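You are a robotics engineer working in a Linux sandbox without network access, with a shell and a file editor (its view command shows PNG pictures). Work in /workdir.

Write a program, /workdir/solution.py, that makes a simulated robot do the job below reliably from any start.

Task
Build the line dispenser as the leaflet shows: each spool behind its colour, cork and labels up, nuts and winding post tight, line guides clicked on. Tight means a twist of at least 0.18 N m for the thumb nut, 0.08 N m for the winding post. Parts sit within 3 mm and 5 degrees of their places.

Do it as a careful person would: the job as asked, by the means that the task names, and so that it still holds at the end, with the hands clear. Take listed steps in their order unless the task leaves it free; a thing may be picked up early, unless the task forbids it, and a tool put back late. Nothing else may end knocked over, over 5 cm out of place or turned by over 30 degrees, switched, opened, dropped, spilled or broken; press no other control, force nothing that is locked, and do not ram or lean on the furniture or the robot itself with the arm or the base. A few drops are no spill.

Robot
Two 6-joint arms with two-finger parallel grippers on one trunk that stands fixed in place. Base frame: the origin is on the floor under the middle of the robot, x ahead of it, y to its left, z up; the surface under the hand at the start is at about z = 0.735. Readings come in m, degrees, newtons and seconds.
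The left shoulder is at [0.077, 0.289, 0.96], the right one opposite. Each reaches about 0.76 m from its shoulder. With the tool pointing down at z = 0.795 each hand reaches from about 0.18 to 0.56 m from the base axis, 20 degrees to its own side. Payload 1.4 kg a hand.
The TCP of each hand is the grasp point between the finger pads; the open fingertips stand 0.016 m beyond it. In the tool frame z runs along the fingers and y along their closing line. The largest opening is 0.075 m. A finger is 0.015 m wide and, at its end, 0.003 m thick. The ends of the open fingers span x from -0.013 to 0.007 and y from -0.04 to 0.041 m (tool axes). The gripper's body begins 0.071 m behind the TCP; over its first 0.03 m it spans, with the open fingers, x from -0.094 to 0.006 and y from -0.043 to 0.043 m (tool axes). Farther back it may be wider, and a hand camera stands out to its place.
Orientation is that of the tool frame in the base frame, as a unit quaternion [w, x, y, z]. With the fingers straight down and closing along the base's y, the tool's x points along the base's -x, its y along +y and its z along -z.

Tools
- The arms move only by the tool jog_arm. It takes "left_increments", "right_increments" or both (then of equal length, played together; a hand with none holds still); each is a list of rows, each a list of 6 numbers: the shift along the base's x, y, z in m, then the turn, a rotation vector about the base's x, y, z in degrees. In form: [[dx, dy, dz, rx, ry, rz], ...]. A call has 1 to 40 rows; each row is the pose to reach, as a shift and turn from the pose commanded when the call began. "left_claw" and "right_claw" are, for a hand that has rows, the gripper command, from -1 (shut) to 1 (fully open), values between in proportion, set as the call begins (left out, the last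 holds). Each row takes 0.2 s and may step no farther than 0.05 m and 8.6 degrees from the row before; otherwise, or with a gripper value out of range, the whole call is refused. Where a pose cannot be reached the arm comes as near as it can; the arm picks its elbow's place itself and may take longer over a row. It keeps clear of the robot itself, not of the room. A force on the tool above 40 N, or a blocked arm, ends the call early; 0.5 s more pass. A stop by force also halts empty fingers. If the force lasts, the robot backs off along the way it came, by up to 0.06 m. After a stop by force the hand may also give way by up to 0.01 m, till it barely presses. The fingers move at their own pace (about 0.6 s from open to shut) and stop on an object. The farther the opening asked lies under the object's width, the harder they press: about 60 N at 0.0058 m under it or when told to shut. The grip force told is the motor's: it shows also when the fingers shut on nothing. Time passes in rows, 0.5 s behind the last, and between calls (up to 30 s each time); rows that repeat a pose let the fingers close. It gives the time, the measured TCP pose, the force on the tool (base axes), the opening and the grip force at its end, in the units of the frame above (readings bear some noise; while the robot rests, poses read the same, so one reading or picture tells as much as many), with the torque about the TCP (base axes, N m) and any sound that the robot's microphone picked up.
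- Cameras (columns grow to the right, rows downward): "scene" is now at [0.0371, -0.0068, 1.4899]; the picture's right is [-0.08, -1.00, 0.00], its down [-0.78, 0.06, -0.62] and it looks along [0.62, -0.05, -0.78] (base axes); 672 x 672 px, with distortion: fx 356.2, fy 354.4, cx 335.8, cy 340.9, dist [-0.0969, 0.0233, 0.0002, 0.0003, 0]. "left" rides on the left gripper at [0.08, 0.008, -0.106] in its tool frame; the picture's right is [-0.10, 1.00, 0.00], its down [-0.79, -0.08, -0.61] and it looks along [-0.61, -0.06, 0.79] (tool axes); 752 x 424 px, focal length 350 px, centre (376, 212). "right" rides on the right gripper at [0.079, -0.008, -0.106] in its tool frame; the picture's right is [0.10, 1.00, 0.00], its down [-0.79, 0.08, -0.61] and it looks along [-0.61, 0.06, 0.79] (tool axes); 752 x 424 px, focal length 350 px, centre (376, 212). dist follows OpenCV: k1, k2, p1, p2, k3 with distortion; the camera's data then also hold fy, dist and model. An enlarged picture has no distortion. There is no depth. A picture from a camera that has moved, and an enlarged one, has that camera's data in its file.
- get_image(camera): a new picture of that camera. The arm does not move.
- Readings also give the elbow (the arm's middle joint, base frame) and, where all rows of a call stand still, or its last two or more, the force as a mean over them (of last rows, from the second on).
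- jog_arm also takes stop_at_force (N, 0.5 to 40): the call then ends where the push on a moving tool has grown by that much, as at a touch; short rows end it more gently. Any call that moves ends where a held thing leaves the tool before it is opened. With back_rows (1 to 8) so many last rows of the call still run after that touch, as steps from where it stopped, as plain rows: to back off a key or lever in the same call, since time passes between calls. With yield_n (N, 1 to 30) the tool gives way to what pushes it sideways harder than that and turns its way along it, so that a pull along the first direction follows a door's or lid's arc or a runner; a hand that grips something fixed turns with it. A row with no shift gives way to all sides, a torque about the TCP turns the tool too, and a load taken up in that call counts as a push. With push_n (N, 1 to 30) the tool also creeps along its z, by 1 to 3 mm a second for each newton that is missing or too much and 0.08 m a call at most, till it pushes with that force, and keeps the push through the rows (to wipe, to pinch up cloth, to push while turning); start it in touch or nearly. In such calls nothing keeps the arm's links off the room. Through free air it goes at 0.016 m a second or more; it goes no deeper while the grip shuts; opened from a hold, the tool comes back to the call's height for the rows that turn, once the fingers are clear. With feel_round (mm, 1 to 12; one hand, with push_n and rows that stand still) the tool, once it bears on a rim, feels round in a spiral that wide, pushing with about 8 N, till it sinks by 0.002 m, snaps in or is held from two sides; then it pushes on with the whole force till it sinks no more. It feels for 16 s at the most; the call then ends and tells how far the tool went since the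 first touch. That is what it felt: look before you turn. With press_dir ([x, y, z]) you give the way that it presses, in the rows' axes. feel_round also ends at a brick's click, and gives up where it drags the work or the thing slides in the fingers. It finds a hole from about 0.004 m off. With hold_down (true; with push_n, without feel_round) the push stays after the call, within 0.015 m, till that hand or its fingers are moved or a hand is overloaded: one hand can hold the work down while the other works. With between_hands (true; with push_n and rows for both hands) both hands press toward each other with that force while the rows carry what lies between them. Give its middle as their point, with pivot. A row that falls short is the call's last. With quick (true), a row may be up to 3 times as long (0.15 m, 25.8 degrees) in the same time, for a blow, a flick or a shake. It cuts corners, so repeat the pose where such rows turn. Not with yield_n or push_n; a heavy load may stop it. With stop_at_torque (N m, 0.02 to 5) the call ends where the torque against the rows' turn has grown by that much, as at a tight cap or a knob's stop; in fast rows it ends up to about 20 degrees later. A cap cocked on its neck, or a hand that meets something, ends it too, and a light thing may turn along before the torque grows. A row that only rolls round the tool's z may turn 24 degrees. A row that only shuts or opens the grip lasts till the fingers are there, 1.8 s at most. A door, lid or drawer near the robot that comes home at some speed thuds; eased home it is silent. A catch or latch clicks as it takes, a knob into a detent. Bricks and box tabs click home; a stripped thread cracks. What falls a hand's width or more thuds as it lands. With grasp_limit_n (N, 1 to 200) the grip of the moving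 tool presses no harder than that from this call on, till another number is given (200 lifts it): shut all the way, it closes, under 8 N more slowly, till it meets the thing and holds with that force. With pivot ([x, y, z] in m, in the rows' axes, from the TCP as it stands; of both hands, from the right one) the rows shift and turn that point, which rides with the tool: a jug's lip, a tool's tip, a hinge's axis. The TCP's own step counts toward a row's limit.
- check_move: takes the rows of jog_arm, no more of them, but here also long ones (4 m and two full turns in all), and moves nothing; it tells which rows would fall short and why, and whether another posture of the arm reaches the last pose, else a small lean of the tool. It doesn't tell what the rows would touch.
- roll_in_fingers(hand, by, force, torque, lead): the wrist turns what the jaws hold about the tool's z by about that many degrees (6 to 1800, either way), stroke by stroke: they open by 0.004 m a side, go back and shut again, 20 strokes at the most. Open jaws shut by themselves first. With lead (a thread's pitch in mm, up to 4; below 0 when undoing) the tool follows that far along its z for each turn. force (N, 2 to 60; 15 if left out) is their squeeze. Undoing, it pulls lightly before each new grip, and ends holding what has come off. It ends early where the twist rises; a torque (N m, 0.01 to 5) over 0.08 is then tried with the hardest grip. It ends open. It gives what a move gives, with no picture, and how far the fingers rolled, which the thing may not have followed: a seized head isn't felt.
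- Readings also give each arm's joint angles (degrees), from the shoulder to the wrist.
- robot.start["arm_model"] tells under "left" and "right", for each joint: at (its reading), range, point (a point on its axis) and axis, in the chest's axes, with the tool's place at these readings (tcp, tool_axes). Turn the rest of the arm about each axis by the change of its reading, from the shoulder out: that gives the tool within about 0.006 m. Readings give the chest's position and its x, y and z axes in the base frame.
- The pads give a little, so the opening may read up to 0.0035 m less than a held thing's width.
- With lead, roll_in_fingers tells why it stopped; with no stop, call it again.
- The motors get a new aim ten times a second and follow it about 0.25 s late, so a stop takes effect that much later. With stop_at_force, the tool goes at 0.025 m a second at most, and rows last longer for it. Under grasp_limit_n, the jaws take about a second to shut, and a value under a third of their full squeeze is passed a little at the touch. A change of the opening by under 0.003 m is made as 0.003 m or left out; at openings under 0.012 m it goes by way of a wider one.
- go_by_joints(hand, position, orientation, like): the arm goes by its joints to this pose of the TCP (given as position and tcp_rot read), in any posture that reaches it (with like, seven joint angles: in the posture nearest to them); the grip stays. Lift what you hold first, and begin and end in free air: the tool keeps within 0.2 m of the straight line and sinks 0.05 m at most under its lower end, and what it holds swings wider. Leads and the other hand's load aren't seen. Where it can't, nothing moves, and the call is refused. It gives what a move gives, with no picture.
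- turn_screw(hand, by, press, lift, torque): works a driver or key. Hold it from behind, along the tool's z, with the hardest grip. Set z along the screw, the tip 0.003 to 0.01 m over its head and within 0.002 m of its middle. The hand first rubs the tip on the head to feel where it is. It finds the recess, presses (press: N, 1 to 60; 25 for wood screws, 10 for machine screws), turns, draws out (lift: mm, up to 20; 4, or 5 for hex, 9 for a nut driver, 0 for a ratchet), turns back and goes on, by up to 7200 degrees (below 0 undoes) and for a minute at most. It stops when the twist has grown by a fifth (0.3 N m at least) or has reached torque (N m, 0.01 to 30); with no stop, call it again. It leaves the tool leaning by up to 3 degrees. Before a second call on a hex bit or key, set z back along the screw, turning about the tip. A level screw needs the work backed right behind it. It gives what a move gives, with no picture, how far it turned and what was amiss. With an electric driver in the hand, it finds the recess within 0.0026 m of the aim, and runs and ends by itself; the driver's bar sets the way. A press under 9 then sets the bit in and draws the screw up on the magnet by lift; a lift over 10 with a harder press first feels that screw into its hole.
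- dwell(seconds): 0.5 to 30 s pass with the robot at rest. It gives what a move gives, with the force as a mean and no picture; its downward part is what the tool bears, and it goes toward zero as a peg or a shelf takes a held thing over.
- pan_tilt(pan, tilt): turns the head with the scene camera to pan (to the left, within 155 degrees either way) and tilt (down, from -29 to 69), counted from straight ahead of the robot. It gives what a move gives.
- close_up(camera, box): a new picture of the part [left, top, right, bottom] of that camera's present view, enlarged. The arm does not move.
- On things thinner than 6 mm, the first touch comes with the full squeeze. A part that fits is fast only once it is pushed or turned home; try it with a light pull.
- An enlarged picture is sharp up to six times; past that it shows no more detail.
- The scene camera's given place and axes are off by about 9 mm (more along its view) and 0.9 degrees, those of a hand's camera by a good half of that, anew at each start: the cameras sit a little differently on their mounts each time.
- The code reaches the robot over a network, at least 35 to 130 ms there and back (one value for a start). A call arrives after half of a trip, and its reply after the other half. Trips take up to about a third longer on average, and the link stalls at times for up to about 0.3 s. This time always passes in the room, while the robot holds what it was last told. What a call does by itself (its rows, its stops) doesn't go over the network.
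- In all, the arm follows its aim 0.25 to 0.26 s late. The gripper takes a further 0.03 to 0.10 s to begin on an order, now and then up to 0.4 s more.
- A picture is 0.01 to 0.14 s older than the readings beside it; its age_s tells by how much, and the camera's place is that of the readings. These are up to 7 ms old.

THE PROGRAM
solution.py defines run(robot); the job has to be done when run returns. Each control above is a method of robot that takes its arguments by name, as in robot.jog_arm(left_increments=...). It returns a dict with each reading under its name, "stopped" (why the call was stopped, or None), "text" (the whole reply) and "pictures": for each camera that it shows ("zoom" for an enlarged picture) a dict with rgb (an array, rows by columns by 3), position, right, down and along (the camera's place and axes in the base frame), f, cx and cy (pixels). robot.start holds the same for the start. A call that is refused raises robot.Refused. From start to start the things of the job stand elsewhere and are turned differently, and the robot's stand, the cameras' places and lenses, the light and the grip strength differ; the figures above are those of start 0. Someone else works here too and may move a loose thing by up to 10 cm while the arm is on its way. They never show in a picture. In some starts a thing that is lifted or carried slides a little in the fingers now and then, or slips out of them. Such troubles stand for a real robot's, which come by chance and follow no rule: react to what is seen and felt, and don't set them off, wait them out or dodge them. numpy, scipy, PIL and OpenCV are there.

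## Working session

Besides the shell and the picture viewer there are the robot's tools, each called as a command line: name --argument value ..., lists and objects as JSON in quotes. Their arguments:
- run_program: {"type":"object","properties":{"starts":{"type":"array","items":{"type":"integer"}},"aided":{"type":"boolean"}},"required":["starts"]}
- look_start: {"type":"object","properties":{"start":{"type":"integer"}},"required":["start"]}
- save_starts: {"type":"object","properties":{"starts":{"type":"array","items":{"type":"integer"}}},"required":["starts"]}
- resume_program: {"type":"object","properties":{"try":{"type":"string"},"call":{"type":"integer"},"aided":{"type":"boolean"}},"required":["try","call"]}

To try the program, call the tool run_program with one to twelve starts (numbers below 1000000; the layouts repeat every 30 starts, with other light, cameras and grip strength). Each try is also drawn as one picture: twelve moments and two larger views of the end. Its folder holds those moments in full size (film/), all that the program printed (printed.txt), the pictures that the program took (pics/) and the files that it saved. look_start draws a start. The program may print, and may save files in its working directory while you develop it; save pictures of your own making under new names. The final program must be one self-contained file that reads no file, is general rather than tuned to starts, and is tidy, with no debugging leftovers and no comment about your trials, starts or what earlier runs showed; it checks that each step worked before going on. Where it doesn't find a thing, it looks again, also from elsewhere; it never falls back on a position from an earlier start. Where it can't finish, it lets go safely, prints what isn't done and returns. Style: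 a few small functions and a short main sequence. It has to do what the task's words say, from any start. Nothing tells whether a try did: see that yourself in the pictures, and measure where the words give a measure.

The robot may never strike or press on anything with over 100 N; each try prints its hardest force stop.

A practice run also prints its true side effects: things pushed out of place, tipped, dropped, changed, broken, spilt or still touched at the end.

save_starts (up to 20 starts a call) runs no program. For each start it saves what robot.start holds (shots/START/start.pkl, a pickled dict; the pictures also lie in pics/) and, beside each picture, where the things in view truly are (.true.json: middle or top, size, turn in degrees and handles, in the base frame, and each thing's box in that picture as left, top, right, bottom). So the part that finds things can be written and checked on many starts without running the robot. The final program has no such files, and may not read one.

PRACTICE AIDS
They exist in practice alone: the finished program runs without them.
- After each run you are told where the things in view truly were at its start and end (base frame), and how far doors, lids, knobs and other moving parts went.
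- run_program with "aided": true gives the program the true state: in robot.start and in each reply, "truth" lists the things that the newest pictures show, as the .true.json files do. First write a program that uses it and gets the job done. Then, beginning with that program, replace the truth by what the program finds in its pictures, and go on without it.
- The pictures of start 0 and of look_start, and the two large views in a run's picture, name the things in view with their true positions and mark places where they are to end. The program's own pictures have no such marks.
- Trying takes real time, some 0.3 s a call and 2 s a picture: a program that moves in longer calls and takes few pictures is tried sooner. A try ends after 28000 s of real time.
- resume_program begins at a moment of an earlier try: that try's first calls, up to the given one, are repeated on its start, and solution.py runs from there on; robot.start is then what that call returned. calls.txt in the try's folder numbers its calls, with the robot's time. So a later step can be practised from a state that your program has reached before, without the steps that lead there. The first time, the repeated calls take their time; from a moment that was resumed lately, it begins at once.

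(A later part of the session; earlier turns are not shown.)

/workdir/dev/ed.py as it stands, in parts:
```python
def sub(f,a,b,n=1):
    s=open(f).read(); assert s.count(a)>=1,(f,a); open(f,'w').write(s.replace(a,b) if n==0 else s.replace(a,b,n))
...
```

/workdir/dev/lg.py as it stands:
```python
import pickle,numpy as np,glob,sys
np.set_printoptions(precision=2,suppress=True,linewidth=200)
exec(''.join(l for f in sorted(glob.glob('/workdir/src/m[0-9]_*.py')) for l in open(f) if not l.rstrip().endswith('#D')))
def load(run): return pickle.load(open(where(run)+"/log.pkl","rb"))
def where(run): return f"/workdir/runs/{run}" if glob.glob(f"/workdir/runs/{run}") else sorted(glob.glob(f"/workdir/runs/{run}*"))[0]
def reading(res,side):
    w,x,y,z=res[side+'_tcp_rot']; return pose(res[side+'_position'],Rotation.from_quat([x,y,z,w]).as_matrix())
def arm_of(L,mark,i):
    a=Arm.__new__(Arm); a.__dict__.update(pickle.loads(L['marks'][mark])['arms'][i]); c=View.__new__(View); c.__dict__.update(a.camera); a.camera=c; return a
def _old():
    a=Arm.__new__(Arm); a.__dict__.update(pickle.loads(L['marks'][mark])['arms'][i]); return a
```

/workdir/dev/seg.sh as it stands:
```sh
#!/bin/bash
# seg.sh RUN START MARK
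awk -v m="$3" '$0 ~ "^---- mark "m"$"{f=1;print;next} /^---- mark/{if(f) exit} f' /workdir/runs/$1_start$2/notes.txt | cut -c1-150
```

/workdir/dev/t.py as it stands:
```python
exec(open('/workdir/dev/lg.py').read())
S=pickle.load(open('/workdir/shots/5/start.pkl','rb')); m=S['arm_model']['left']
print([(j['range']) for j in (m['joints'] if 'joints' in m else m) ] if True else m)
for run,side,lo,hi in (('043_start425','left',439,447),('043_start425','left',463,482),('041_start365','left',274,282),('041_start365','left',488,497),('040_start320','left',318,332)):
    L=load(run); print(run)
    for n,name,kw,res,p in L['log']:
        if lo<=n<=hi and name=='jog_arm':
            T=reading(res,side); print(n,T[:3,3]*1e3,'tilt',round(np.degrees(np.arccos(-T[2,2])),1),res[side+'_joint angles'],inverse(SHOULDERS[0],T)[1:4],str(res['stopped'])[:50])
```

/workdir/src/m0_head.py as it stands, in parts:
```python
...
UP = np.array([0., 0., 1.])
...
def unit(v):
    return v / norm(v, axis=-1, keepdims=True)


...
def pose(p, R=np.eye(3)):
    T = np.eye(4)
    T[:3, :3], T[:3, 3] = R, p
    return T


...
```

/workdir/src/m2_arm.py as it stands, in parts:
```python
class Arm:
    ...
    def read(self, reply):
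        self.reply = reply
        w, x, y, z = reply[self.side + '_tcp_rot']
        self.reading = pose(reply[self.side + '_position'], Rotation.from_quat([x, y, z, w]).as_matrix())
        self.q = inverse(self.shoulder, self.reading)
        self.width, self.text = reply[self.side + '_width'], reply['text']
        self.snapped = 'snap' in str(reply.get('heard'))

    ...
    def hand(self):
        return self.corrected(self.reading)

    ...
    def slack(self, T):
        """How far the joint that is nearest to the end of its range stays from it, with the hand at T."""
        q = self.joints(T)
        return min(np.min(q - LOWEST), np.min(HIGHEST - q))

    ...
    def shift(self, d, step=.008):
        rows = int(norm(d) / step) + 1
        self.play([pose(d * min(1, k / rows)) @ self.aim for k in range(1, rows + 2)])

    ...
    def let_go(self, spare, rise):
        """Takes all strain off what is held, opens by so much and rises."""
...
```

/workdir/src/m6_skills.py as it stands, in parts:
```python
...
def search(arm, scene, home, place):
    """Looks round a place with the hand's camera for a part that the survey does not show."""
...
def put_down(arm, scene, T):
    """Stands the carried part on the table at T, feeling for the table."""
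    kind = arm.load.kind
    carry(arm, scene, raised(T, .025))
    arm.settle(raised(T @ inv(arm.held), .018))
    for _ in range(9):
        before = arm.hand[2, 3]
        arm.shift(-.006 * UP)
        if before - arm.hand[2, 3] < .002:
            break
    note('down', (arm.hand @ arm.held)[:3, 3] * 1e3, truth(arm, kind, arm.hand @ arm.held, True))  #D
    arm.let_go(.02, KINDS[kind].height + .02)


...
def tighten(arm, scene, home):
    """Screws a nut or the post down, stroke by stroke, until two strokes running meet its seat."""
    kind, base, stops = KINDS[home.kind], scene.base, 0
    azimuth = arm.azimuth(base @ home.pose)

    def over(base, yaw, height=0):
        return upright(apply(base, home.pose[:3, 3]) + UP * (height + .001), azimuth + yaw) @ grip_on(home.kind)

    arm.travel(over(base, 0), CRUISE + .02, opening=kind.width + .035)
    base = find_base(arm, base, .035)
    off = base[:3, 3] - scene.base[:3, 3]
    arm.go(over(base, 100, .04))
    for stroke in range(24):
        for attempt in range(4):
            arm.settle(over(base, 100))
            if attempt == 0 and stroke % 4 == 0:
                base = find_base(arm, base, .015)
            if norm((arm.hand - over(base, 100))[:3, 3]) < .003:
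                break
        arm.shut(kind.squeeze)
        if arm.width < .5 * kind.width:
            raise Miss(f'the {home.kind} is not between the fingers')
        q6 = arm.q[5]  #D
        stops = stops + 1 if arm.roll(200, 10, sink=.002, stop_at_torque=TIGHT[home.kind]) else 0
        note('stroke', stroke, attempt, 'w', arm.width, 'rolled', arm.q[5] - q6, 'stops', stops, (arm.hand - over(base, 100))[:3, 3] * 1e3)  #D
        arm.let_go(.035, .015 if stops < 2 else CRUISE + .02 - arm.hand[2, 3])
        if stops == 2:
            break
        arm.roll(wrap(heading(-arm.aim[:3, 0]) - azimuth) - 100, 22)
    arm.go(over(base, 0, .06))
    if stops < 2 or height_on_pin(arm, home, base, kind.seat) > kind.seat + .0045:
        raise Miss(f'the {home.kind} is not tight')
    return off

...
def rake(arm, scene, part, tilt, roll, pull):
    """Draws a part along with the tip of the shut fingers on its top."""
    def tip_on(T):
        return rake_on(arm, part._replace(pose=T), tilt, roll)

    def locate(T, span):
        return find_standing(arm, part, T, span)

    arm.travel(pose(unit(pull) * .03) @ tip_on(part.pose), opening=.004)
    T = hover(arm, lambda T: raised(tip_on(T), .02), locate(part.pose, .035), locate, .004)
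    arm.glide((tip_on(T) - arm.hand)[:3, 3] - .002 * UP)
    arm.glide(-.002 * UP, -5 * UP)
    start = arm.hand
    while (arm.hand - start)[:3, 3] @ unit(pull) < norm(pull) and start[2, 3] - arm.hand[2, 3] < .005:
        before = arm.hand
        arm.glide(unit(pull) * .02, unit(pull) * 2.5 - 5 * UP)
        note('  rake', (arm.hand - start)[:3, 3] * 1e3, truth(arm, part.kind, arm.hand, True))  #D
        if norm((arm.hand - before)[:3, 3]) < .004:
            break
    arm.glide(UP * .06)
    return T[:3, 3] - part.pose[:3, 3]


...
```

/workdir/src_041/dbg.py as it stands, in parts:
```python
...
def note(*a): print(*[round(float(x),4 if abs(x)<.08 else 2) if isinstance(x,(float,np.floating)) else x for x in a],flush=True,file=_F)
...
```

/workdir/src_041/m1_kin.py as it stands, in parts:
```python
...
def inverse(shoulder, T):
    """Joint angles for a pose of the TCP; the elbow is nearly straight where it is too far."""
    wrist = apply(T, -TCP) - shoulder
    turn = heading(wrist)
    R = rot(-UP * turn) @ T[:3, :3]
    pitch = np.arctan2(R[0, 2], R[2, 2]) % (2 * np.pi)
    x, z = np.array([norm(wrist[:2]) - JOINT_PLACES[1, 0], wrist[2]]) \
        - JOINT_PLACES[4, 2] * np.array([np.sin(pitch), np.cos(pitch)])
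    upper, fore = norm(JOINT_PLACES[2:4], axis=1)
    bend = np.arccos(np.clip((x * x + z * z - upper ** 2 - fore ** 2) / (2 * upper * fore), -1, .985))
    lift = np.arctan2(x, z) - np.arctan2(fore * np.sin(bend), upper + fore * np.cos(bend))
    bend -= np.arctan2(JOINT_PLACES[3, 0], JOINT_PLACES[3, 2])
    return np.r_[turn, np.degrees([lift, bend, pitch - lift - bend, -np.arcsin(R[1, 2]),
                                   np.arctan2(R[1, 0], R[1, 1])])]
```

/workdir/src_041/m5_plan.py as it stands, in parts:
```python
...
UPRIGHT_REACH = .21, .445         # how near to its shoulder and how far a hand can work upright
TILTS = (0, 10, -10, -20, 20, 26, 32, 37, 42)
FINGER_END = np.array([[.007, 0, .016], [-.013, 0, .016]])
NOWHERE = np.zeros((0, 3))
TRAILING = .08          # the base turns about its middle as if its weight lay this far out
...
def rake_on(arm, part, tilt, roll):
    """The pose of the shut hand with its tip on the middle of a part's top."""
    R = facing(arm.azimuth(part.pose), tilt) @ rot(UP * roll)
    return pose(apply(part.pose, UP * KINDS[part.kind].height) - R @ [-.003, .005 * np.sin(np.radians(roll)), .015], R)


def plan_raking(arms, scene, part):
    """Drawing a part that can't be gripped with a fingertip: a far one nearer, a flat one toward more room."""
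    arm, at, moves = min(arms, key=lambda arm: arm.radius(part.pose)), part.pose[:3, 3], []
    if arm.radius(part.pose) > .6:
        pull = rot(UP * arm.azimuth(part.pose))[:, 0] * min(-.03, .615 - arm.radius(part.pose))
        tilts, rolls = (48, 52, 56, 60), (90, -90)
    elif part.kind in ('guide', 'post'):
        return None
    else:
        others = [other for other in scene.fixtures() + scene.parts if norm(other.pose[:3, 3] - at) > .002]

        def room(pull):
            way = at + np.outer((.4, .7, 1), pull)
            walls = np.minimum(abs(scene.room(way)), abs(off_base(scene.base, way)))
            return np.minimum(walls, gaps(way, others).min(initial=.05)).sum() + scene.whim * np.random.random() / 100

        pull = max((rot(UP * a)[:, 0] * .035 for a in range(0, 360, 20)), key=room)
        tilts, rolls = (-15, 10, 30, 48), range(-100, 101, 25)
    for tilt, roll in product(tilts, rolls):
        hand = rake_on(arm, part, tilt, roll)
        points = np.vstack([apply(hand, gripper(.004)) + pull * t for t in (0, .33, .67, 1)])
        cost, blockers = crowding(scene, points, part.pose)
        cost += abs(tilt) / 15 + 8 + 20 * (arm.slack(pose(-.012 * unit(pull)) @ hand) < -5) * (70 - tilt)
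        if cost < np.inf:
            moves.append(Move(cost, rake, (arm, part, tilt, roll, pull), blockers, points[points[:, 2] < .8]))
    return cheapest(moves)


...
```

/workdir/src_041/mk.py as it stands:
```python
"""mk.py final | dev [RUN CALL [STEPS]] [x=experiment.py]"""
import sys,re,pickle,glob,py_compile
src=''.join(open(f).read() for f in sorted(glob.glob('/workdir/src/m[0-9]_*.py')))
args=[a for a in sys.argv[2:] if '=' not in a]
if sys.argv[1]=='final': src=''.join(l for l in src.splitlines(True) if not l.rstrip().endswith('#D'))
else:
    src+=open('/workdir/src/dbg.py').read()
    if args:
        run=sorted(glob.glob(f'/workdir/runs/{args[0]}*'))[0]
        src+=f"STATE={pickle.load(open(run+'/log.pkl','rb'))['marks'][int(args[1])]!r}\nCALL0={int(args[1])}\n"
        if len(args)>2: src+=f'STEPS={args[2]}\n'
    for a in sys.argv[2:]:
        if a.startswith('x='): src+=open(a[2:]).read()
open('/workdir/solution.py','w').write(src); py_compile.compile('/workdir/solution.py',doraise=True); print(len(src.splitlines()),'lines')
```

```bash
cd /workdir/dev; sed -i "3s/.*/print(m['range'] if 'range' in m else m)/" t.py; python t.py | cut -c1-200
```

```text
[[-148.0, 173.0], [-88.0, 118.0], [0.0, 0.0], [2.0, 175.0], [-88.0, 88.0], [2.0, 178.0], [-118.0, 118.0]]
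043_start425
439 [729.3 312.5 845.4] tilt 53.8 [3.3, 59.5, 0.0, 68.9, -2.2, 92.5, -86.4] [59.6  68.82 -2.2 ] None
441 [781.6 320.  780.7] tilt 55.6 [2.6, 84.3, 0.0, 35.4, 4.8, 93.1, -87.3] [84.29 35.4   4.82] None
443 [785.2 316.6 771. ] tilt 55.4 [2.8, 88.4, 0.0, 29.0, 7.3, 92.9, -87.4] [88.39 29.    7.28] None
445 [780.5 316.5 743.3] tilt 53.5 [2.9, 93.6, 0.0, 23.2, 9.8, 93.0, -87.3] [93.33 23.7   9.58] None
446 [789.3 315.4 757.3] tilt 56.6 [2.9, 93.7, 0.0, 22.2, 7.6, 93.0, -87.6] [92.96 23.7   6.82] stopped in row 7 (left hand): the arm was blocked 
447 [789.9 314.7 758. ] tilt 57.1 [3.0, 93.7, 0.0, 22.5, 6.9, 93.1, -87.7] [93.1  23.7   6.14] None
043_start425
463 [720.3 304.9 843.4] tilt 50.0 [4.0, 58.7, 0.0, 67.8, 3.7, 92.4, -86.1] [58.69 67.94  3.47] None
465 [779.2 321.9 784.4] tilt 52.1 [2.4, 85.8, 0.0, 28.8, 13.4, 92.6, -87.4] [85.81 28.63 13.53] None
467 [778.1 318.2 764.5] tilt 51.1 [2.7, 90.2, 0.0, 23.4, 15.3, 92.6, -87.3] [90.08 23.7  15.14] None
469 [781.9 319.2 764.6] tilt 53.5 [2.6, 89.1, 0.0, 27.5, 9.8, 92.6, -87.5] [89.3  27.16 10.06] None
470 [779.4 318.8 757.3] tilt 53.1 [2.6, 89.4, 0.0, 28.3, 9.3, 92.6, -87.5] [89.35 28.37  9.27] None
471 [769.  318.3 775.6] tilt 56.6 [2.7, 78.9, 0.0, 48.8, -4.4, 92.6, -87.7] [78.92 48.77 -4.23] None
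472 [735.3 319.6 745.7] tilt 52.1 [2.7, 74.7, 0.0, 61.8, -8.6, 92.4, -87.5] [74.66 61.78 -8.5 ] None
473 [736.8 319.8 803. ] tilt 52.4 [2.7, 66.9, 0.0, 63.7, -2.9, 92.5, -87.6] [66.81 63.79 -2.93] None
474 [193.8 529.7 929.8] tilt 4.5 [-59.7, 13.4, 0.0, 101.9, 69.1, 90.0, -0.7] [ 13.49 101.9   69.13] None
478 [752.  322.  841.1] tilt 54.1 [2.4, 66.1, 0.0, 57.2, 2.7, 92.5, -86.6] [66.07 57.16  2.71] None
480 [788.3 322.4 768.5] tilt 55.3 [2.4, 93.2, 0.0, 19.5, 12.1, 93.1, -87.2] [91.17 23.7   9.92] stopped in row 12 (left hand): the arm was blocked
481 [784.7 322.7 762.8] tilt 54.9 [2.4, 90.8, 0.0, 25.4, 8.9, 93.1, -87.2] [90.7  25.73  8.73] None
482 [792.1 322.9 784.7] tilt 57.4 [2.4, 89.2, 0.0, 25.7, 7.7, 93.1, -87.2] [89.42 25.29  7.95] None
041_start365
274 [668.5  57.7 850.5] tilt 46.7 [26.1, 57.9, 0.0, 65.2, 10.1, 92.3, -85.9] [57.98 65.12 10.24] None
276 [712.8  50.6 758.1] tilt 47.4 [25.1, 82.6, 0.0, 38.1, 12.0, 92.5, -87.1] [82.56 38.06 12.01] None
278 [713.   45.9 752.3] tilt 47.5 [25.5, 84.3, 0.0, 35.9, 12.4, 92.6, -87.2] [84.47 35.49 12.63] None
280 [716.8  43.5 731.5] tilt 47.2 [25.5, 92.3, 0.0, 23.9, 16.6, 92.6, -87.2] [92.18 24.18 16.45] None
281 [722.6  39.1 728.5] tilt 50.0 [25.6, 94.8, 0.0, 21.5, 13.8, 92.7, -87.6] [93.72 23.7  12.64] stopped in row 6 (left hand): the arm was blocked 
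282 [729.3  36.2 743. ] tilt 52.7 [25.6, 93.2, 0.0, 23.3, 10.8, 92.7, -87.7] [93.11 23.7  10.52] None
041_start365
488 [733.7 312.  847.8] tilt 54.5 [3.3, 60.2, 0.0, 67.5, -2.1, 92.3, -86.3] [60.19 67.55 -2.19] None
490 [782.4 321.8 782.3] tilt 56.3 [2.4, 84.0, 0.0, 36.1, 3.6, 93.0, -87.0] [83.86 36.5   3.34] None
492 [783.7 319.  770. ] tilt 55.8 [2.7, 87.3, 0.0, 32.0, 5.0, 93.2, -87.2] [87.23 32.04  4.95] None
494 [783.5 318.3 748.5] tilt 54.9 [2.7, 92.8, 0.0, 24.7, 7.6, 93.1, -87.2] [92.72 24.91  7.49] None
495 [789.1 318.  755.6] tilt 57.1 [2.7, 93.4, 0.0, 23.5, 6.0, 93.2, -87.3] [93.35 23.7   5.89] stopped in row 6 (left hand): the arm was blocked 
496 [790.9 318.2 758.4] tilt 58.0 [2.7, 93.4, 0.0, 23.7, 4.9, 93.2, -87.3] [93.31 23.87  4.86] None
497 [794.2 317.9 766.7] tilt 59.4 [2.8, 92.7, 0.0, 24.4, 3.6, 93.3, -87.6] [92.72 24.33  3.64] None
040_start320
318 [746.2 254.6 851.4] tilt 59.3 [8.1, 62.5, 0.0, 66.4, -8.1, 92.7, -86.5] [62.44 66.4  -8.13] None
320 [781.1 254.3 780.6] tilt 60.7 [7.8, 82.2, 0.0, 44.2, -7.0, 92.9, -87.5] [82.12 44.35 -7.14] None
322 [781.3 252.9 779.4] tilt 61.2 [7.9, 82.4, 0.0, 44.5, -8.1, 93.1, -87.8] [82.38 44.61 -8.15] None
324 [781.8 252.3 764.2] tilt 62.2 [8.0, 85.3, 0.0, 43.2, -10.7, 93.2, -87.8] [ 85.17  43.37 -10.71] None
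325 [782.  250.9 760.8] tilt 62.2 [8.1, 85.9, 0.0, 42.6, -10.7, 93.1, -87.7] [ 85.85  42.72 -10.76] None
326 [763.  252.4 761.5] tilt 62.4 [8.2, 79.5, 0.0, 56.6, -18.5, 93.2, -87.7] [ 79.55  56.46 -18.37] None
328 [742.9 253.9 761.2] tilt 62.1 [8.3, 74.7, 0.0, 67.0, -23.9, 93.3, -87.7] [ 74.75  67.06 -23.87] None
330 [722.8 257.  761.4] tilt 62.0 [8.3, 70.8, 0.0, 76.1, -28.9, 93.4, -87.6] [ 70.75  76.18 -28.92] None
332 [702.8 259.9 761. ] tilt 61.9 [8.4, 67.4, 0.0, 84.0, -33.3, 93.5, -87.6] [ 67.41  84.08 -33.3 ] None
```

```bash
cd /workdir/src; cat > ../dev/e.py <<'E'
exec(open('/workdir/dev/ed.py').read())
sub('m5_plan.py','tilts, rolls = (48, 52, 56, 60), (90, -90)','tilts, rolls = range(FLATTEST, 47, -4), (90, -90)')
sub('m5_plan.py','''TILTS = (0, 10, -10, -20, 20, 26, 32, 37, 42)
''','''TILTS = (0, 10, -10, -20, 20, 26, 32, 37, 42)
FLATTEST = 68                     # the tilt up to which only the fingertip touches what it draws along
''')
sub('m5_plan.py','(arm.slack(pose(-.012 * unit(pull)) @ hand) < -5) * (70 - tilt)','(arm.slack(pose(-.012 * unit(pull)) @ hand) < 0) * (FLATTEST - tilt)')
sub('m6_skills.py','''        return rake_on(arm, part._replace(pose=T), tilt, roll)
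''','''        hands = [rake_on(arm, part._replace(pose=T), min(FLATTEST, tilt + more), roll) for more in range(9)]
        return next((hand for hand in hands if arm.slack(hand) > 8), hands[-1])
''')
sub('m6_skills.py',"note('  rake', (arm.hand - start)[:3, 3] * 1e3,","note('  rake', (arm.hand - start)[:3, 3] * 1e3, arm.q[2], arm.sag, np.degrees(np.arccos(-arm.hand[2, 2])),")
E
python ../dev/e.py; python mk.py dev 043_start425 434 1
```

```text
1861 lines
```

resume_program --try "043_start425" --call 434 --aided true

```text
start 425: the program ran to its end; ended at 882 s after 76 calls; force stops 0; side effects: none; picture: runs/044_start425/film.png
truly, at the start (base frame, m): dispenser base middle [0.496, 0.098, 0.769], turned -8.0 degrees; brake disc middle [0.685, 0.177, 0.74], turned 51.0 degrees; suture spool middle [0.593, 0.314, 0.749], turned -95.0 degrees; brake disc middle [0.715, 0.035, 0.74], turned -137.0 degrees; suture spool middle [0.783, 0.314, 0.749], turned -57.0 degrees; brake disc middle [0.512, -0.09, 0.74], turned 43.0 degrees; suture spool middle [0.453, 0.234, 0.749], turned -75.0 degrees; thumb nut middle [0.575, -0.242, 0.747], turned 28.0 degrees; line guide middle [0.495, -0.285, 0.755], turned -54.0 degrees; thumb nut middle [0.608, -0.304, 0.747], turned 28.0 degrees; line guide middle [0.52, -0.331, 0.755], turned -74.0 degrees; thumb nut middle [0.641, -0.366, 0.747], turned 28.0 degrees; line guide middle [0.545, -0.376, 0.755], turned -57.0 degrees; winding post middle [0.573, -0.419, 0.77], turned 28.0 degrees; fittings tray middle [0.566, -0.332, 0.74], turned -62.0 degrees
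truly, at the end (base frame, m): dispenser base middle [0.356, -0.023, 0.769], turned -59.0 degrees; suture spool middle [0.333, 0.07, 0.771], turned -116.0 degrees; brake disc middle [0.415, -0.068, 0.752], turned -138.0 degrees; suture spool middle [0.374, 0.002, 0.771], turned -21.0 degrees; suture spool middle [0.453, 0.234, 0.749], turned -75.0 degrees; thumb nut middle [0.575, -0.242, 0.747], turned 28.0 degrees; line guide middle [0.495, -0.285, 0.755], turned -54.0 degrees; thumb nut middle [0.608, -0.304, 0.747], turned 28.0 degrees; line guide middle [0.52, -0.331, 0.755], turned -74.0 degrees; thumb nut middle [0.641, -0.366, 0.747], turned 28.0 degrees; line guide middle [0.545, -0.376, 0.755], turned -57.0 degrees; winding post middle [0.573, -0.419, 0.77], turned 28.0 degrees
```

```bash
cd /workdir/dev; head -22 ../runs/044_start425/notes.txt | cut -c1-170; for x in "423 262" "423 304" "423 879" "427 811" "429 88" "429 337"; do echo "#### $x"; bash seg.sh 043 $x | grep -v "creep\|^SCENE\|^----\|  face" | cut -c1-170 | tail -13; done
```

```text
---- mark 434
SCENE -0.6 [357. -18.] -60.0 9 of 9 offset [14.99 11.15  0.  ] t=766.5 call=437 pics=2
MOVE rake left spool yellow [781. 312.] 0 60 90 [-0.11 -0.   -0.  ]
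spool score 0.9 81 moved [13.29  6.98 -8.16] [ 2.12 -0.73  3.71]
spool score 0.54 74 moved [ 4.69 -5.35 -4.6 ] [ 0.52 -0.66  0.09]
  off [-9.05  5.16 -2.04] [-0.05  5.44  0.48]
spool score 0.67 79 moved [ 1.31 -0.25 -0.25] [ 0.5  -0.49 -0.33]
  off [-4.35 -0.9  -4.52] [ 0.09  2.16 -0.01]
  rake [-14.8   0.1  10.2] 52.88 0.0143 68.54 T [0.77, 0.315, 0.749] tilt 0
  rake [-39.32   0.5    1.3 ] 64.81 0.0143 67.01 T [0.751, 0.317, 0.749] tilt 0
  rake [-59.62   1.5    0.7 ] 74.2 0.0143 67.01 T [0.731, 0.318, 0.749] tilt 0
  rake [-81.92   3.2    0.3 ] 83.06 0.0143 66.83 T [0.709, 0.319, 0.749] tilt 0
  rake [-103.12    4.5     0.19] 90.73 0.0143 66.79 T [0.688, 0.321, 0.749] tilt 0
  rake [-123.93    6.2    -0.01] 97.65 0.0143 66.79 T [0.667, 0.322, 0.749] tilt 0
---- mark 459
SCENE -0.6 [366. -15.] -60.0 9 of 9 offset [24.64 11.84  0.  ] t=805.4 call=462 pics=13
MOVE shift_part left spool yellow [676. 323.] 2 tilt 42 to [480. 320.]
spool score 0.84 78 moved [ 0.44  1.47 -5.57] [ 1.12 -0.48 -0.02]
spool score 0.73 97 moved [-2.18  1.79 -0.32] [ 2.05 -0.12  0.58]
  off [ 1.56 -1.09  0.76] [ 0.19 -0.09 -0.71]
  creep [ 1.56 -1.09 33.76]
  creep [-2.17 -0.49 -2.27]
#### 423 262
MOVE mount left spool yellow [617. 282.] -2 tilt 15 spool yellow [-12.  28.] 32
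spool score 0.91 89 moved [4.2  0.9  5.37] [-0.03 -0.87  0.  ]
spool score 0.85 86 moved [ 6.95 -0.39 -1.  ] [-0.15 -1.04 -0.43]
  off [-8.39 -0.79 -0.  ] [-0.01  0.37  0.43]
spool score 0.78 95 moved [8.85 0.29 1.25] [0.03 0.16 0.83]
  off [-28.15  -0.2  -34.78] [ 0.17  5.   -0.4 ]
  !! 274 stopped in row 6 (left hand): the force on the tool passed its limit at 40 N (the readings are from after the stop); the commanded pose is no
MISS stopped in row 6 (left hand): the force on the tool passed its limit at 40 N (the readings are from after the stop); the commanded pose is now th
#### 423 304
MOVE shift_part left spool yellow [621.97 287.39] -1 tilt 20 to [480. 340.]
spool score 0.9 91 moved [-1.54 -3.82  3.86] [-0.33 -1.01 -0.01]
spool score 0.83 86 moved [ 1.03 -1.02  0.59] [-0.06 -0.85 -0.  ]
  off [ 2.08  1.01 11.47] [-0.12 -1.14 -0.19]
spool score 0.84 80 moved [ 0.01  0.03 -0.19] [-0.13 -0.82 -0.36]
  off [ 0.51 -0.35  5.57] [-0.12 -0.57  0.29]
shut 0.0518 [-1.54 -0.33 -0.6 ]
  !! 321 stopped in row 8 (left hand): the held thing left the tool; the commanded pose is now the measured one
MISS it has slipped out of the fingers
#### 423 879
  felt h 7.08 [ 1.3 -2.3 -9.5] 20 False
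base 147 [337.15  19.61] -71.8 lean [-0.64 -1.18] sag -0.4
  off [0.7  0.25 0.66] [ 0.15  0.08 -0.22]
lined 
  press 3 h 7.55 xy [-1.61 -0.5 ]
  felt h 7.12 [-3.32  0.09 -9.01] 20 False
base 143 [337.23  19.7 ] -71.8 lean [-0.63 -1.21] sag -0.41
  off [-0.08 -0.13  0.35] [ 0.22 -0.26  0.1 ]
lined 
  press 3 h 7.44 xy [-0.91 -0.4 ]
  felt h 6.91 [-2.43  0.39 -8.91] 20 False
down [ 425.64 -413.56  736.02] 
MISS the guide does not go onto its pin
#### 427 811
base 91 [362.07  19.96] -68.5 lean [-0.69  1.03] sag -5.35
  off [ 2.22 -0.57  0.54] [ 0.08 -0.04 -0.22]
base 87 [361.96  19.88] -68.49 lean [-0.75  1.13] sag -5.65
  off [-0.06 -0.77 -0.57] [-0.14  0.01  0.19]
lined 
  press 3 h 5.62 xy [-0.4  0.4]
  felt h 5.02 [ 1.6 -1.2 -9.9] 20 False
  press 8 h 3.11 xy [-1.4   0.41]
  press 12 h 2.31 xy [-2.    0.51]
  press 16 h -1.51 xy [-3.1  -1.38]
  !! 838 stopped in row 5 (right hand): the arm was blocked; the commanded pose is now the measured one
down [ 514.63 -183.15  731.37] 
MISS stopped in row 5 (right hand): the arm was blocked; the commanded pose is now the measured one
#### 429 88
MOVE shift_part right disc  [631. -76.] 21 tilt 32 to [ 300. -160.]
disc score 0.81 82 moved [-5.78 -0.86  4.46] [-0.91 -0.43 -1.73]
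disc score 0.71 101 moved [ 2.3   4.52 -3.15] [-0.37 -0.27 -0.02]
  off [-3.36 -4.54  2.91] [ 0.06  0.28 -0.24]
disc score 0.75 100 moved [ 0.03 -0.29  0.25] [-0.35 -0.19 -0.02]
  off [-0.78 -1.46 -1.33] [-0.1  -0.01  0.09]
shut 0.0363 [ 2.09 -0.9   1.57]
  !! 107 stopped in row 2 (right hand): the force on the tool passed its limit at 40 N (the readings are from after the stop); the commanded pose is n
down [628.15 -69.72 734.73] 
MISS stopped in row 2 (right hand): the force on the tool passed its limit at 40 N (the readings are from after the stop); the commanded pose is now t
#### 429 337
MOVE mount right nut  [ 508. -290.] 1 tilt 15 nut blue [-92.  28.] 127
nut score 0.8 93 moved [-6.74  3.71  0.64] [-0.92 -0.27 -0.01]
nut score 0.78 94 moved [-1.95  2.83  1.22] [-1.09 -0.37 -0.02]
  off [ 2.33 -2.98 -0.08] [-0.15  0.08  0.34]
nut score 0.74 90 moved [-0.2  -0.14 -0.02] [-1.21 -0.3   0.01]
  off [1.94 1.35 2.01] [-0.24 -0.18  0.09]
shut 0.0265 [ 0.15 -0.55  1.81]
down [ 498.89 -284.48  734.18] 
MISS the base is not where it was
```

```bash
cd /workdir/dev; cat > jl.py <<'E'
exec(open('/workdir/dev/lg.py').read())
for a in sys.argv[1:]:
    run,side,lo,hi=a.split(':'); L=load(run); print(run)
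    for n,name,kw,res,p in L['log']:
        if int(lo)<=n<=int(hi) and name=='jog_arm':
            T=reading(res,side); print(n,T[:3,3]*1e3,'tilt',round(np.degrees(np.arccos(-T[2,2])),1),res[side+'_joint angles'],res[side+'_wrist_force'],res[side+'_width'],res.get('heard'),str(res['stopped'])[:40])
E
python jl.py 043_start423:left:266:276 043_start429:right:96:108 | cut -c1-170; for x in "430 339" "430 637" "430 1195" "430 1297" "420 976"; do echo "#### $x"; bash seg.sh 043 $x | grep -v "creep\|^SCENE\|^----\|  face" | cut -c1-150 | tail -9; done
```

```text
043_start423
267 [593.8 277.2 859.6] tilt 20.9 [1.4, 55.8, 0.0, 50.0, 53.6, 86.9, 0.6] [-7.4, -0.2, -1.5] 0.0749 None None
269 [615.7 277.  837.4] tilt 22.5 [1.4, 62.1, 0.0, 43.5, 52.1, 86.9, 0.6] [-7.6, 0.0, -0.5] 0.0749 None None
270 [618.4 281.2 801.8] tilt 19.7 [1.1, 69.9, 0.0, 35.7, 54.9, 87.4, 0.1] [-1.3, -1.2, 0.6] 0.0749 None None
272 [607.2 282.2 768.2] tilt 15.1 [1.1, 76.5, 0.0, 29.7, 59.1, 87.3, -0.2] [-10.3, -0.1, -1.5] 0.0749 None None
274 [598.3 279.6 789.7] tilt 13.9 [1.5, 72.7, 0.0, 32.2, 61.4, 88.0, 1.0] [7.8, -0.2, 0.1] 0.0749 None stopped in row 6 (left hand): the force 
275 [596.3 279.7 782.7] tilt 13.3 [1.5, 73.3, 0.0, 32.6, 61.1, 88.0, 1.0] [9.2, 0.1, -0.6] 0.0749 None None
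276 [600.8 279.6 787.4] tilt 14.4 [1.5, 72.8, 0.0, 32.6, 60.3, 88.0, 1.0] [8.3, 0.7, -1.0] 0.0749 None None
043_start429
96 [617.3 -78.5 782.3] tilt 33.1 [21.3, 65.7, 0.0, 52.1, 29.2, 89.2, 2.6] [-0.1, -0.5, 2.4] 0.0581 None None
98 [619.9 -75.7 778.3] tilt 33.3 [21.5, 67.1, 0.0, 50.4, 29.3, 89.4, 2.4] [-1.6, -1.6, 1.7] 0.0581 None None
100 [619.2 -75.5 756.6] tilt 32.9 [21.5, 69.4, 0.0, 50.7, 27.1, 89.4, 2.7] [0.0, -0.4, 2.0] 0.0581 None None
101 [620.1 -75.4 754.7] tilt 33.2 [21.5, 69.4, 0.0, 51.2, 26.2, 89.6, 2.6] [-5.5, -2.7, 3.1] 0.0363 None None
102 [617.7 -77.  775.4] tilt 32.6 [21.5, 67.2, 0.0, 50.6, 29.6, 89.6, 2.6] [-0.6, -0.5, -3.2] 0.0363 None None
103 [ 291.3 -167.   782.7] tilt 31.8 [24.6, 5.9, 0.0, 154.6, -9.5, 76.3, -20.1] [2.1, 0.7, -1.3] 0.0363 None None
104 [ 288.3 -164.7  768.1] tilt 32.8 [24.8, 9.9, 0.0, 156.5, -16.1, 75.3, -20.8] [1.4, -0.5, 1.6] 0.0363 None None
105 [ 287.5 -164.8  762.4] tilt 32.7 [24.9, 11.6, 0.0, 156.9, -18.2, 75.3, -20.7] [0.3, -0.5, 1.8] 0.0363 None None
106 [ 287.1 -164.4  756.9] tilt 32.7 [25.0, 13.4, 0.0, 157.2, -20.3, 75.4, -20.6] [0.4, -1.8, 1.9] 0.0363 None None
107 [ 287.3 -164.5  754. ] tilt 32.9 [25.0, 14.4, 0.0, 157.2, -21.4, 75.4, -20.6] [-2.2, -1.7, 3.7] 0.0363 None stopped in row 2 (right hand): the force
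108 [ 290.3 -162.9  766. ] tilt 33.5 [25.0, 11.0, 0.0, 156.8, -18.2, 75.3, -20.6] [-0.2, 0.0, -3.3] 0.0363 None None
#### 430 339
base 244 [369.33 -14.13] -77.49 lean [0.69 3.93] sag -6.93
spool score 0.0675 66 moved [-1.26  0.96 -0.81] [0.69 0.12 0.06]
base 252 [369.85 -13.31] -77.56 lean [0.58 4.01] sag -6.87
spool score 0.0561 60 moved [0.71 0.32 1.64] [-0.24 -0.16 -0.  ]
base 241 [371.51 -11.7 ] -77.3 lean [0.61 3.8 ] sag -6.26
spool score -0.0117 48 moved [ 0.2   1.31 11.23] [-0.21  0.52 -0.04]
base 246 [369.46 -12.69] -77.16 lean [0.62 4.04] sag -8.74
spool score 0.1 50 moved [-0.59 -0.48 -1.01] [ 0.33 -0.36 -0.03]
MISS the spool is not on its pin
#### 430 637
MOVE mount right nut  [ 559. -383.] 56 tilt 0 nut blue [-92.  28.] -139
nut score 0.76 85 moved [33.28 -7.41 15.28] [ 0.19 -0.68 -0.  ]
nut score 0.64 87 moved [-0.17  9.66  6.42] [-0.87 -3.12 -0.08]
  off [ -6.32 -14.11 -27.12] [-1.5  -1.48  0.05]
  !! 647 stopped in row 3 (right hand): the force on the tool passed its limit at 40 N (the readings are from after the stop); the commanded pose is n
MISS stopped in row 3 (right hand): the force on the tool passed its limit at 40 N (the readings are from after the stop); the commanded pose is now t
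#### 430 1195
base 106 [375.35  21.31] -75.73 lean [-0.74  4.27] sag -6.05
  off [-0.73 -0.92 -2.81] [-0.55  0.24  0.04]
lined 
  press 3 h 6.67 xy [-0.3   0.99]
  felt h -0.43 [  1.49  -0.02 -13.11] 21 False
  !! 1220 heard: snap
  press 8 h -4.23 xy [-2.3   1.01]
  !! 1222 stopped in row 1 (right hand): the force on the tool passed its limit at 40 N (the readings are from after the stop); the commanded pose is 
MISS stopped in row 1 (right hand): the force on the tool passed its limit at 40 N (the readings are from after the stop); the commanded pose is now t
#### 430 1297
shut 0.0268 [-0.07 -1.98  0.95]
  haul 0.0 [0. 0. 0.] [-0.04  0.89  1.07 -0.96  0.31 -0.39] 0.0268
  haul 1.36 [-1.9 -0.6  0.5] [-0.37 -0.21  2.09  2.59  0.38  0.03] 0.0268
  haul 3.5 [-3.8  0.4  0.7] [-0.7  -0.9   2.35  6.92  0.36  0.36] 0.0267
  haul 4.54 [-5.   0.4  0.9] [-0.97 -1.41  2.15 12.12  0.38  0.65] 0.0267
  haul 5.36 [-6.   0.3  1.2] [-1.12 -2.13  2.47 16.73  0.58  1.06] 0.0267
  haul 10.16 [-10.1   2.8   3.7] [-1.1  -2.36  2.92 19.88  0.95  1.33] 0.0271
  !! 1314 stopped in row 2 (left hand): the held thing left the tool; the commanded pose is now the measured one
MISS it has slipped out of the fingers
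#### 420 976
MOVE tighten right post  [120.4 -36. ] 0
base 232 [361.9   -2.84] -88.31 lean [-0.53 -0.86] sag 0.53
base 154 [358.67  -4.98] -88.48 lean [-0.93 -0.8 ] sag 1.83
MISS the post is not between the fingers
```

```bash
cd /workdir/dev; bash seg.sh 043 430 339 | grep -v "creep\|^SCENE\|^----\|  face" | cut -c1-150 | head -22;  python jl.py 043_start420:right:981:992 | cut -c1-170; bash seg.sh 043 427 811 | grep -v "creep\|^SCENE\|^----\|  face" | cut -c1-150 | head -12; bash seg.sh 043 427 912 | grep -v "creep\|^SCENE\|^----\|  face" | cut -c1-150 ;  bash seg.sh 043 423 879 | grep -v "creep\|^SCENE\|^----\|  face" | cut -c1-150 | head -14
```

```text
MOVE mount left spool brown [375. 338.] 7 tilt 0 spool brown [68. 28.] -56
spool score 0.91 88 moved [-3.43  2.41 -3.58] [ 0.66  0.53 -0.05]
spool score 0.91 84 moved [-0.28  0.15  0.16] [ 0.8  -0.04 -0.48]
  off [ 0.86  0.16 -0.86] [0.02 0.09 0.3 ]
shut 0.051 [ 1.06 -0.12  1.55]
base 179 [370.21 -13.39] -77.71 lean [0.69 3.17] sag -6.08
spool score 0.56 66 moved [-1.47  0.46 -3.4 ] [-0.43  0.25  0.  ]
held [-3.83 -1.37 27.84] w 0.0509 
base 169 [371.12 -12.87] -77.32 lean [0.83 3.69] sag -8.34
  off [-2.6  -0.42 -9.1 ] [ 0.97  0.88 -0.27]
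base 171 [371.24 -13.29] -77.22 lean [0.84 4.04] sag -9.51
  off [-0.62  2.82 -5.24] [ 0.75  0.78 -0.07]
base 178 [370.61 -12.37] -77.13 lean [0.82 4.03] sag -9.2
  off [-0.88 -0.27 -1.72] [0.25 0.17 0.08]
lined 
  press 3 h 49.7 xy [-0.51  0.32]
  press 1 h 45.19 xy [2.93 1.95]
  press 1 h 42.14 xy [6.34 4.92]
  press 1 h 24.52 xy [ 9.66 10.18]
base 244 [369.33 -14.13] -77.49 lean [0.69 3.93] sag -6.93
spool score 0.0675 66 moved [-1.26  0.96 -0.81] [0.69 0.12 0.06]
base 252 [369.85 -13.31] -77.56 lean [0.58 4.01] sag -6.87
043_start420
981 [ 319.6 -129.3  873.8] tilt 1.9 [32.8, 23.4, 0.0, 101.1, 56.9, 88.8, -0.8] [-4.1, -3.1, 0.1] 0.0547 None None
983 [ 329.1 -127.8  831.9] tilt 2.5 [39.9, 20.3, 0.0, 115.7, 46.2, 88.9, -91.5] [2.9, 2.1, -0.3] 0.0547 None None
984 [ 346.8 -112.8  827.5] tilt 3.6 [41.2, 20.8, 0.0, 116.9, 38.9, 91.4, -92.6] [-1.9, 1.9, 22.0] 0.0546 None None
986 [ 344.2 -115.4  823.4] tilt 3.5 [40.9, 20.6, 0.0, 118.2, 37.9, 91.0, -92.6] [-2.6, 3.2, 28.1] 0.0546 None None
987 [ 343.9 -116.   822.7] tilt 3.6 [40.8, 20.6, 0.0, 118.4, 37.6, 90.9, -92.7] [-3.4, 3.5, 31.4] 0.0546 None None
988 [ 344.  -116.2  822.6] tilt 3.6 [40.5, 20.4, 0.0, 118.6, 37.4, 90.4, -92.9] [-3.4, 3.2, 32.0] 0.0546 None None
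989 [ 328.9 -132.2  820.7] tilt 2.1 [40.9, 20.4, 0.0, 119.2, 41.5, 91.7, -91.6] [-5.8, 0.8, 33.4] 0.0 None None
990 [ 332.2 -130.2  827.5] tilt 1.9 [40.9, 19.5, 0.0, 118.8, 41.8, 91.9, -91.6] [-1.3, 0.7, 7.0] 0.0 None None
991 [ 332.5 -130.   828. ] tilt 2.0 [40.9, 19.4, 0.0, 118.8, 41.8, 92.0, -91.6] [-0.8, -0.3, 1.0] 0.0201 None None
992 [ 335.6 -127.5  856.5] tilt 2.4 [40.8, 16.0, 0.0, 115.9, 47.0, 92.0, -91.7] [-0.1, -0.6, -1.3] 0.0201 None None
MOVE mount right guide  [ 511.37 -190.37] 45 tilt 0 guide blue [-92.  -24.1] 180
guide score 0.82 126 moved [ 3.01  3.71 -2.88] [-0.16  0.21  1.35]
guide score 0.85 115 moved [-1.72  2.24  2.86] [-0.76  0.17 -0.04]
  off [ 1.92 -4.05 -2.36] [0.11 0.04 0.1 ]
guide score 0.88 119 moved [ 0.56  0.07 -0.08] [-0.6   0.08  0.05]
  off [0.96 0.28 2.52] [ 0.09 -0.23 -0.35]
shut 0.0132 [-0.23 -0.7   0.08]
base 95 [364.17  18.91] -68.71 lean [-0.54  1.02] sag -6.38
base 91 [362.07  19.96] -68.5 lean [-0.69  1.03] sag -5.35
  off [ 2.22 -0.57  0.54] [ 0.08 -0.04 -0.22]
base 87 [361.96  19.88] -68.49 lean [-0.75  1.13] sag -5.65
  off [-0.06 -0.77 -0.57] [-0.14  0.01  0.19]
MOVE mount right guide  [ 514.1  -186.96] 46 tilt 0 guide yellow [-12.  -24.1] 180
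guide score 0.84 127 moved [ 1.61 -0.45 -5.23] [-0.28  0.18  0.25]
guide score 0.8 114 moved [-1.51  2.71  2.64] [-1.13  0.03 -0.09]
  off [-0.53 -3.25 -5.77] [-0.24  0.57 -0.16]
guide score 0.87 123 moved [ 0.46  0.11 -0.19] [-1.19  0.01  0.03]
  off [1.   0.82 1.92] [ 0.11 -0.28  0.18]
shut 0.0132 [ 0.35 -0.61 -0.72]
base 101 [361.09  15.59] -68.65 lean [-0.83  1.32] sag -5.2
base 100 [359.1   17.81] -68.55 lean [-0.79  1.15] sag -4.11
  off [ 0.17 -2.62  0.75] [ 0.1  -0.02 -0.42]
base 101 [359.25  17.63] -68.55 lean [-0.82  1.03] sag -3.85
  off [1.62 0.56 0.08] [ 0.3   0.08 -0.1 ]
base 95 [359.3   17.77] -68.55 lean [-0.83  0.89] sag -4.15
  off [ 0.27 -0.98 -1.57] [ 0.22 -0.3   0.  ]
lined 
  press 3 h 6.22 xy [-0.7  0. ]
  felt h 5.45 [ 0.9 -2.3 -8.5] 20 False
  press 8 h 3.93 xy [-1.3  0.7]
  press 12 h 3.22 xy [-1.5   0.91]
  press 16 h 0.11 xy [-3.4  -0.89]
  press 20 h -3.0 xy [-4.8  -1.98]
  !! 942 stopped in row 4 (right hand): the arm was blocked; the commanded pose is now the measured one
down [ 515.24 -183.29  733.12] 
MISS stopped in row 4 (right hand): the arm was blocked; the commanded pose is now the measured one
MOVE mount right guide  [ 424. -414.] -75 tilt 0 guide brown [ 68.  -24.1] 180
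guide score 0.79 126 moved [ 1.16 -0.88 -2.33] [0.25 0.55 0.58]
guide score 0.75 101 moved [-0.36  1.68  1.51] [0.52 0.59 0.15]
  off [-0.66 -2.02 -2.99] [ 0.07  0.29 -0.2 ]
shut 0.0133 [ 0.25 -0.2   0.39]
base 187 [337.47  19.18] -71.72 lean [-0.69 -1.13] sag -1.3
base 147 [337.16  19.79] -71.82 lean [-0.62 -1.19] sag -0.39
  off [0.12 0.57 1.07] [ 0.21 -0.23  0.22]
lined 
  press 3 h 7.57 xy [-0.2 -0.3]
  felt h 7.08 [ 1.3 -2.3 -9.5] 20 False
base 147 [337.15  19.61] -71.8 lean [-0.64 -1.18] sag -0.4
  off [0.7  0.25 0.66] [ 0.15  0.08 -0.22]
lined 
```

```bash
cd /workdir/src; cat > ../dev/e.py <<'E'
exec(open('/workdir/dev/ed.py').read())
sub('m1_kin.py','-1, .985))','-1, .96))')
sub('m6_skills.py','arm.shift(-.006 * UP)','arm.shift(-.006 * UP, .002)')
sub('m6_skills.py','opening=kind.width + .035)','opening=.063)')
sub('m6_skills.py','arm.let_go(.035, .015 if','arm.let_go(.062 - arm.width, .015 if')
E
python ../dev/e.py; cd ../dev; cat > st7.py <<'E'
import glob,re,numpy as np,sys,collections
R=collections.defaultdict(list)
for d in sorted(sum((glob.glob(f'/workdir/runs/{p}*') for p in sys.argv[1:]),[])):
    for s in open(d+'/notes.txt').read().split('---- mark '):
        m=re.search(r'MOVE mount (\w+) (\w+)',s)
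        if not m or 'lined' not in s: continue
        last=s.split('lined')[-1]
        P=re.findall(r'press (\d+) h (\S+) xy \[ *(\S+) +([^\] ]+) *\]',last)
        if not P: continue
        ms=re.search(r'MISS (.*)',s); dr=np.hypot(float(P[-1][2]),float(P[-1][3]))
        R[m[2]].append((dr,float(P[-1][1]),ms[1][-22:] if ms else '',d[-12:]+':'+s.split()[0],s.count('lined'),s.count('felt')))
for k,v in R.items():
    ok=[x for x in v if not x[2]]
    print(k,len(ok),'drift',np.percentile([x[0] for x in ok],[50,90,99,100]).round(1),'h',np.percentile([x[1] for x in ok],[0,1,50,99,100]).round(1),'felt',np.mean([x[5]>0 for x in ok]).round(2),'passes',np.bincount([x[4] for x in ok]))
    for x in v:
        if x[2]: print('   ',round(x[0],1),*x[1:4])
E
python st7.py 039 040 041 043; cd ../src; python mk.py dev 043_start423 879 1
```

```text
disc 130 drift [1.1 1.9 2.9 3.4] h [-2.9 -2.3  0.1 56.4 57.9] felt 0.06 passes [  0 129   1]
spool 124 drift [1.2 2.  3.3 3.6] h [ 4.4  6.   9.9 55.8 56.1] felt 0.06 passes [  0 122   2]
    0.6 47.74 pool is not on its pin 039_start309:331
    0.8 54.43 es not go onto its pin 040_start336:345
    14.0 24.52 pool is not on its pin 043_start430:339
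nut 118 drift [0.9 2.  2.6 2.7] h [42.8 44.3 45.6 55.9 63.1] felt 0.13 passes [  0 110   8]
    1.0 56.64 es not go onto its pin 041_start375:1061
guide 104 drift [1.4 2.8 3.7 4.5] h [-7.5 -6.5 -2.   9.8  9.8] felt 0.37 passes [ 0 99  4  1]
    1.3 -3.19 s now the measured one 039_start300:858
    0.5 8.17 es not go onto its pin 039_start305:1213
    6.0 -1.51 es not go onto its pin 039_start311:941
    6.2 -0.62 es not go onto its pin 039_start311:1078
    5.4 -1.51 es not go onto its pin 039_start311:1178
    5.4 -1.28 es not go onto its pin 039_start311:1278
    2.4 -5.36 a pose is out of reach 040_start320:930
    4.1 -6.1 s now the measured one 040_start320:1005
    1.7 7.22 es not go onto its pin 041_start361:875
    4.1 -3.63 s now the measured one 041_start370:1348
    4.3 -5.47 a pose is out of reach 041_start371:1123
    1.0 7.44 es not go onto its pin 043_start423:879
    0.9 6.44 es not go onto its pin 043_start423:955
    3.4 -1.51 s now the measured one 043_start427:811
    5.2 -3.0 s now the measured one 043_start427:912
    2.5 -4.23 s now the measured one 043_start430:1195
post 35 drift [1.  1.7 2.1 2.1] h [ 1.6  1.8  3.2 11.5 11.8] felt 0.2 passes [ 0 32  3]
    0.5 11.45 es not go onto its pin 039_start316:1108
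1861 lines
```

resume_program --try "043_start423" --call 879 --aided true

```text
start 423: the program ran to its end; ended at 1991 s after 238 calls; force stops 3, the hardest at 40 N; side effects: none; picture: runs/045_start423/film.png
truly, at the start (base frame, m): dispenser base middle [0.46, 0.026, 0.769], turned -114.0 degrees; brake disc middle [0.252, 0.252, 0.74], turned 2.0 degrees; suture spool middle [0.538, 0.291, 0.749], turned -95.0 degrees; brake disc middle [0.66, 0.205, 0.74], turned -21.0 degrees; suture spool middle [0.619, 0.28, 0.749], turned -95.0 degrees; brake disc middle [0.618, 0.067, 0.74], turned 47.0 degrees; suture spool middle [0.447, 0.253, 0.749], turned -56.0 degrees; thumb nut middle [0.492, -0.294, 0.747], turned 11.0 degrees; line guide middle [0.404, -0.311, 0.755], turned -71.0 degrees; thumb nut middle [0.506, -0.363, 0.747], turned 11.0 degrees; line guide middle [0.414, -0.362, 0.755], turned -91.0 degrees; thumb nut middle [0.519, -0.432, 0.747], turned 11.0 degrees; line guide middle [0.424, -0.413, 0.755], turned -74.0 degrees; winding post middle [0.438, -0.462, 0.77], turned 11.0 degrees; fittings tray middle [0.457, -0.377, 0.74], turned -79.0 degrees
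truly, at the end (base frame, m): dispenser base middle [0.336, 0.021, 0.769], turned -72.0 degrees; brake disc middle [0.335, 0.117, 0.752], turned 73.0 degrees; suture spool middle [0.335, 0.118, 0.771], turned -102.0 degrees; brake disc middle [0.384, -0.035, 0.752], turned -166.0 degrees; suture spool middle [0.36, 0.042, 0.771], turned -128.0 degrees; brake disc middle [0.359, 0.042, 0.752], turned 71.0 degrees; suture spool middle [0.384, -0.034, 0.771], turned -90.0 degrees; thumb nut middle [0.335, 0.117, 0.793], turned 41.0 degrees; line guide middle [0.285, 0.101, 0.763], turned -72.0 degrees; thumb nut middle [0.359, 0.041, 0.793], turned 121.0 degrees; line guide middle [0.31, 0.025, 0.763], turned -72.0 degrees; thumb nut middle [0.384, -0.035, 0.793], turned -17.0 degrees; line guide middle [0.335, -0.051, 0.763], turned 108.0 degrees; winding post middle [0.438, -0.462, 0.77], turned 11.0 degrees; fittings tray middle [0.457, -0.377, 0.74], turned -79.0 degrees
```

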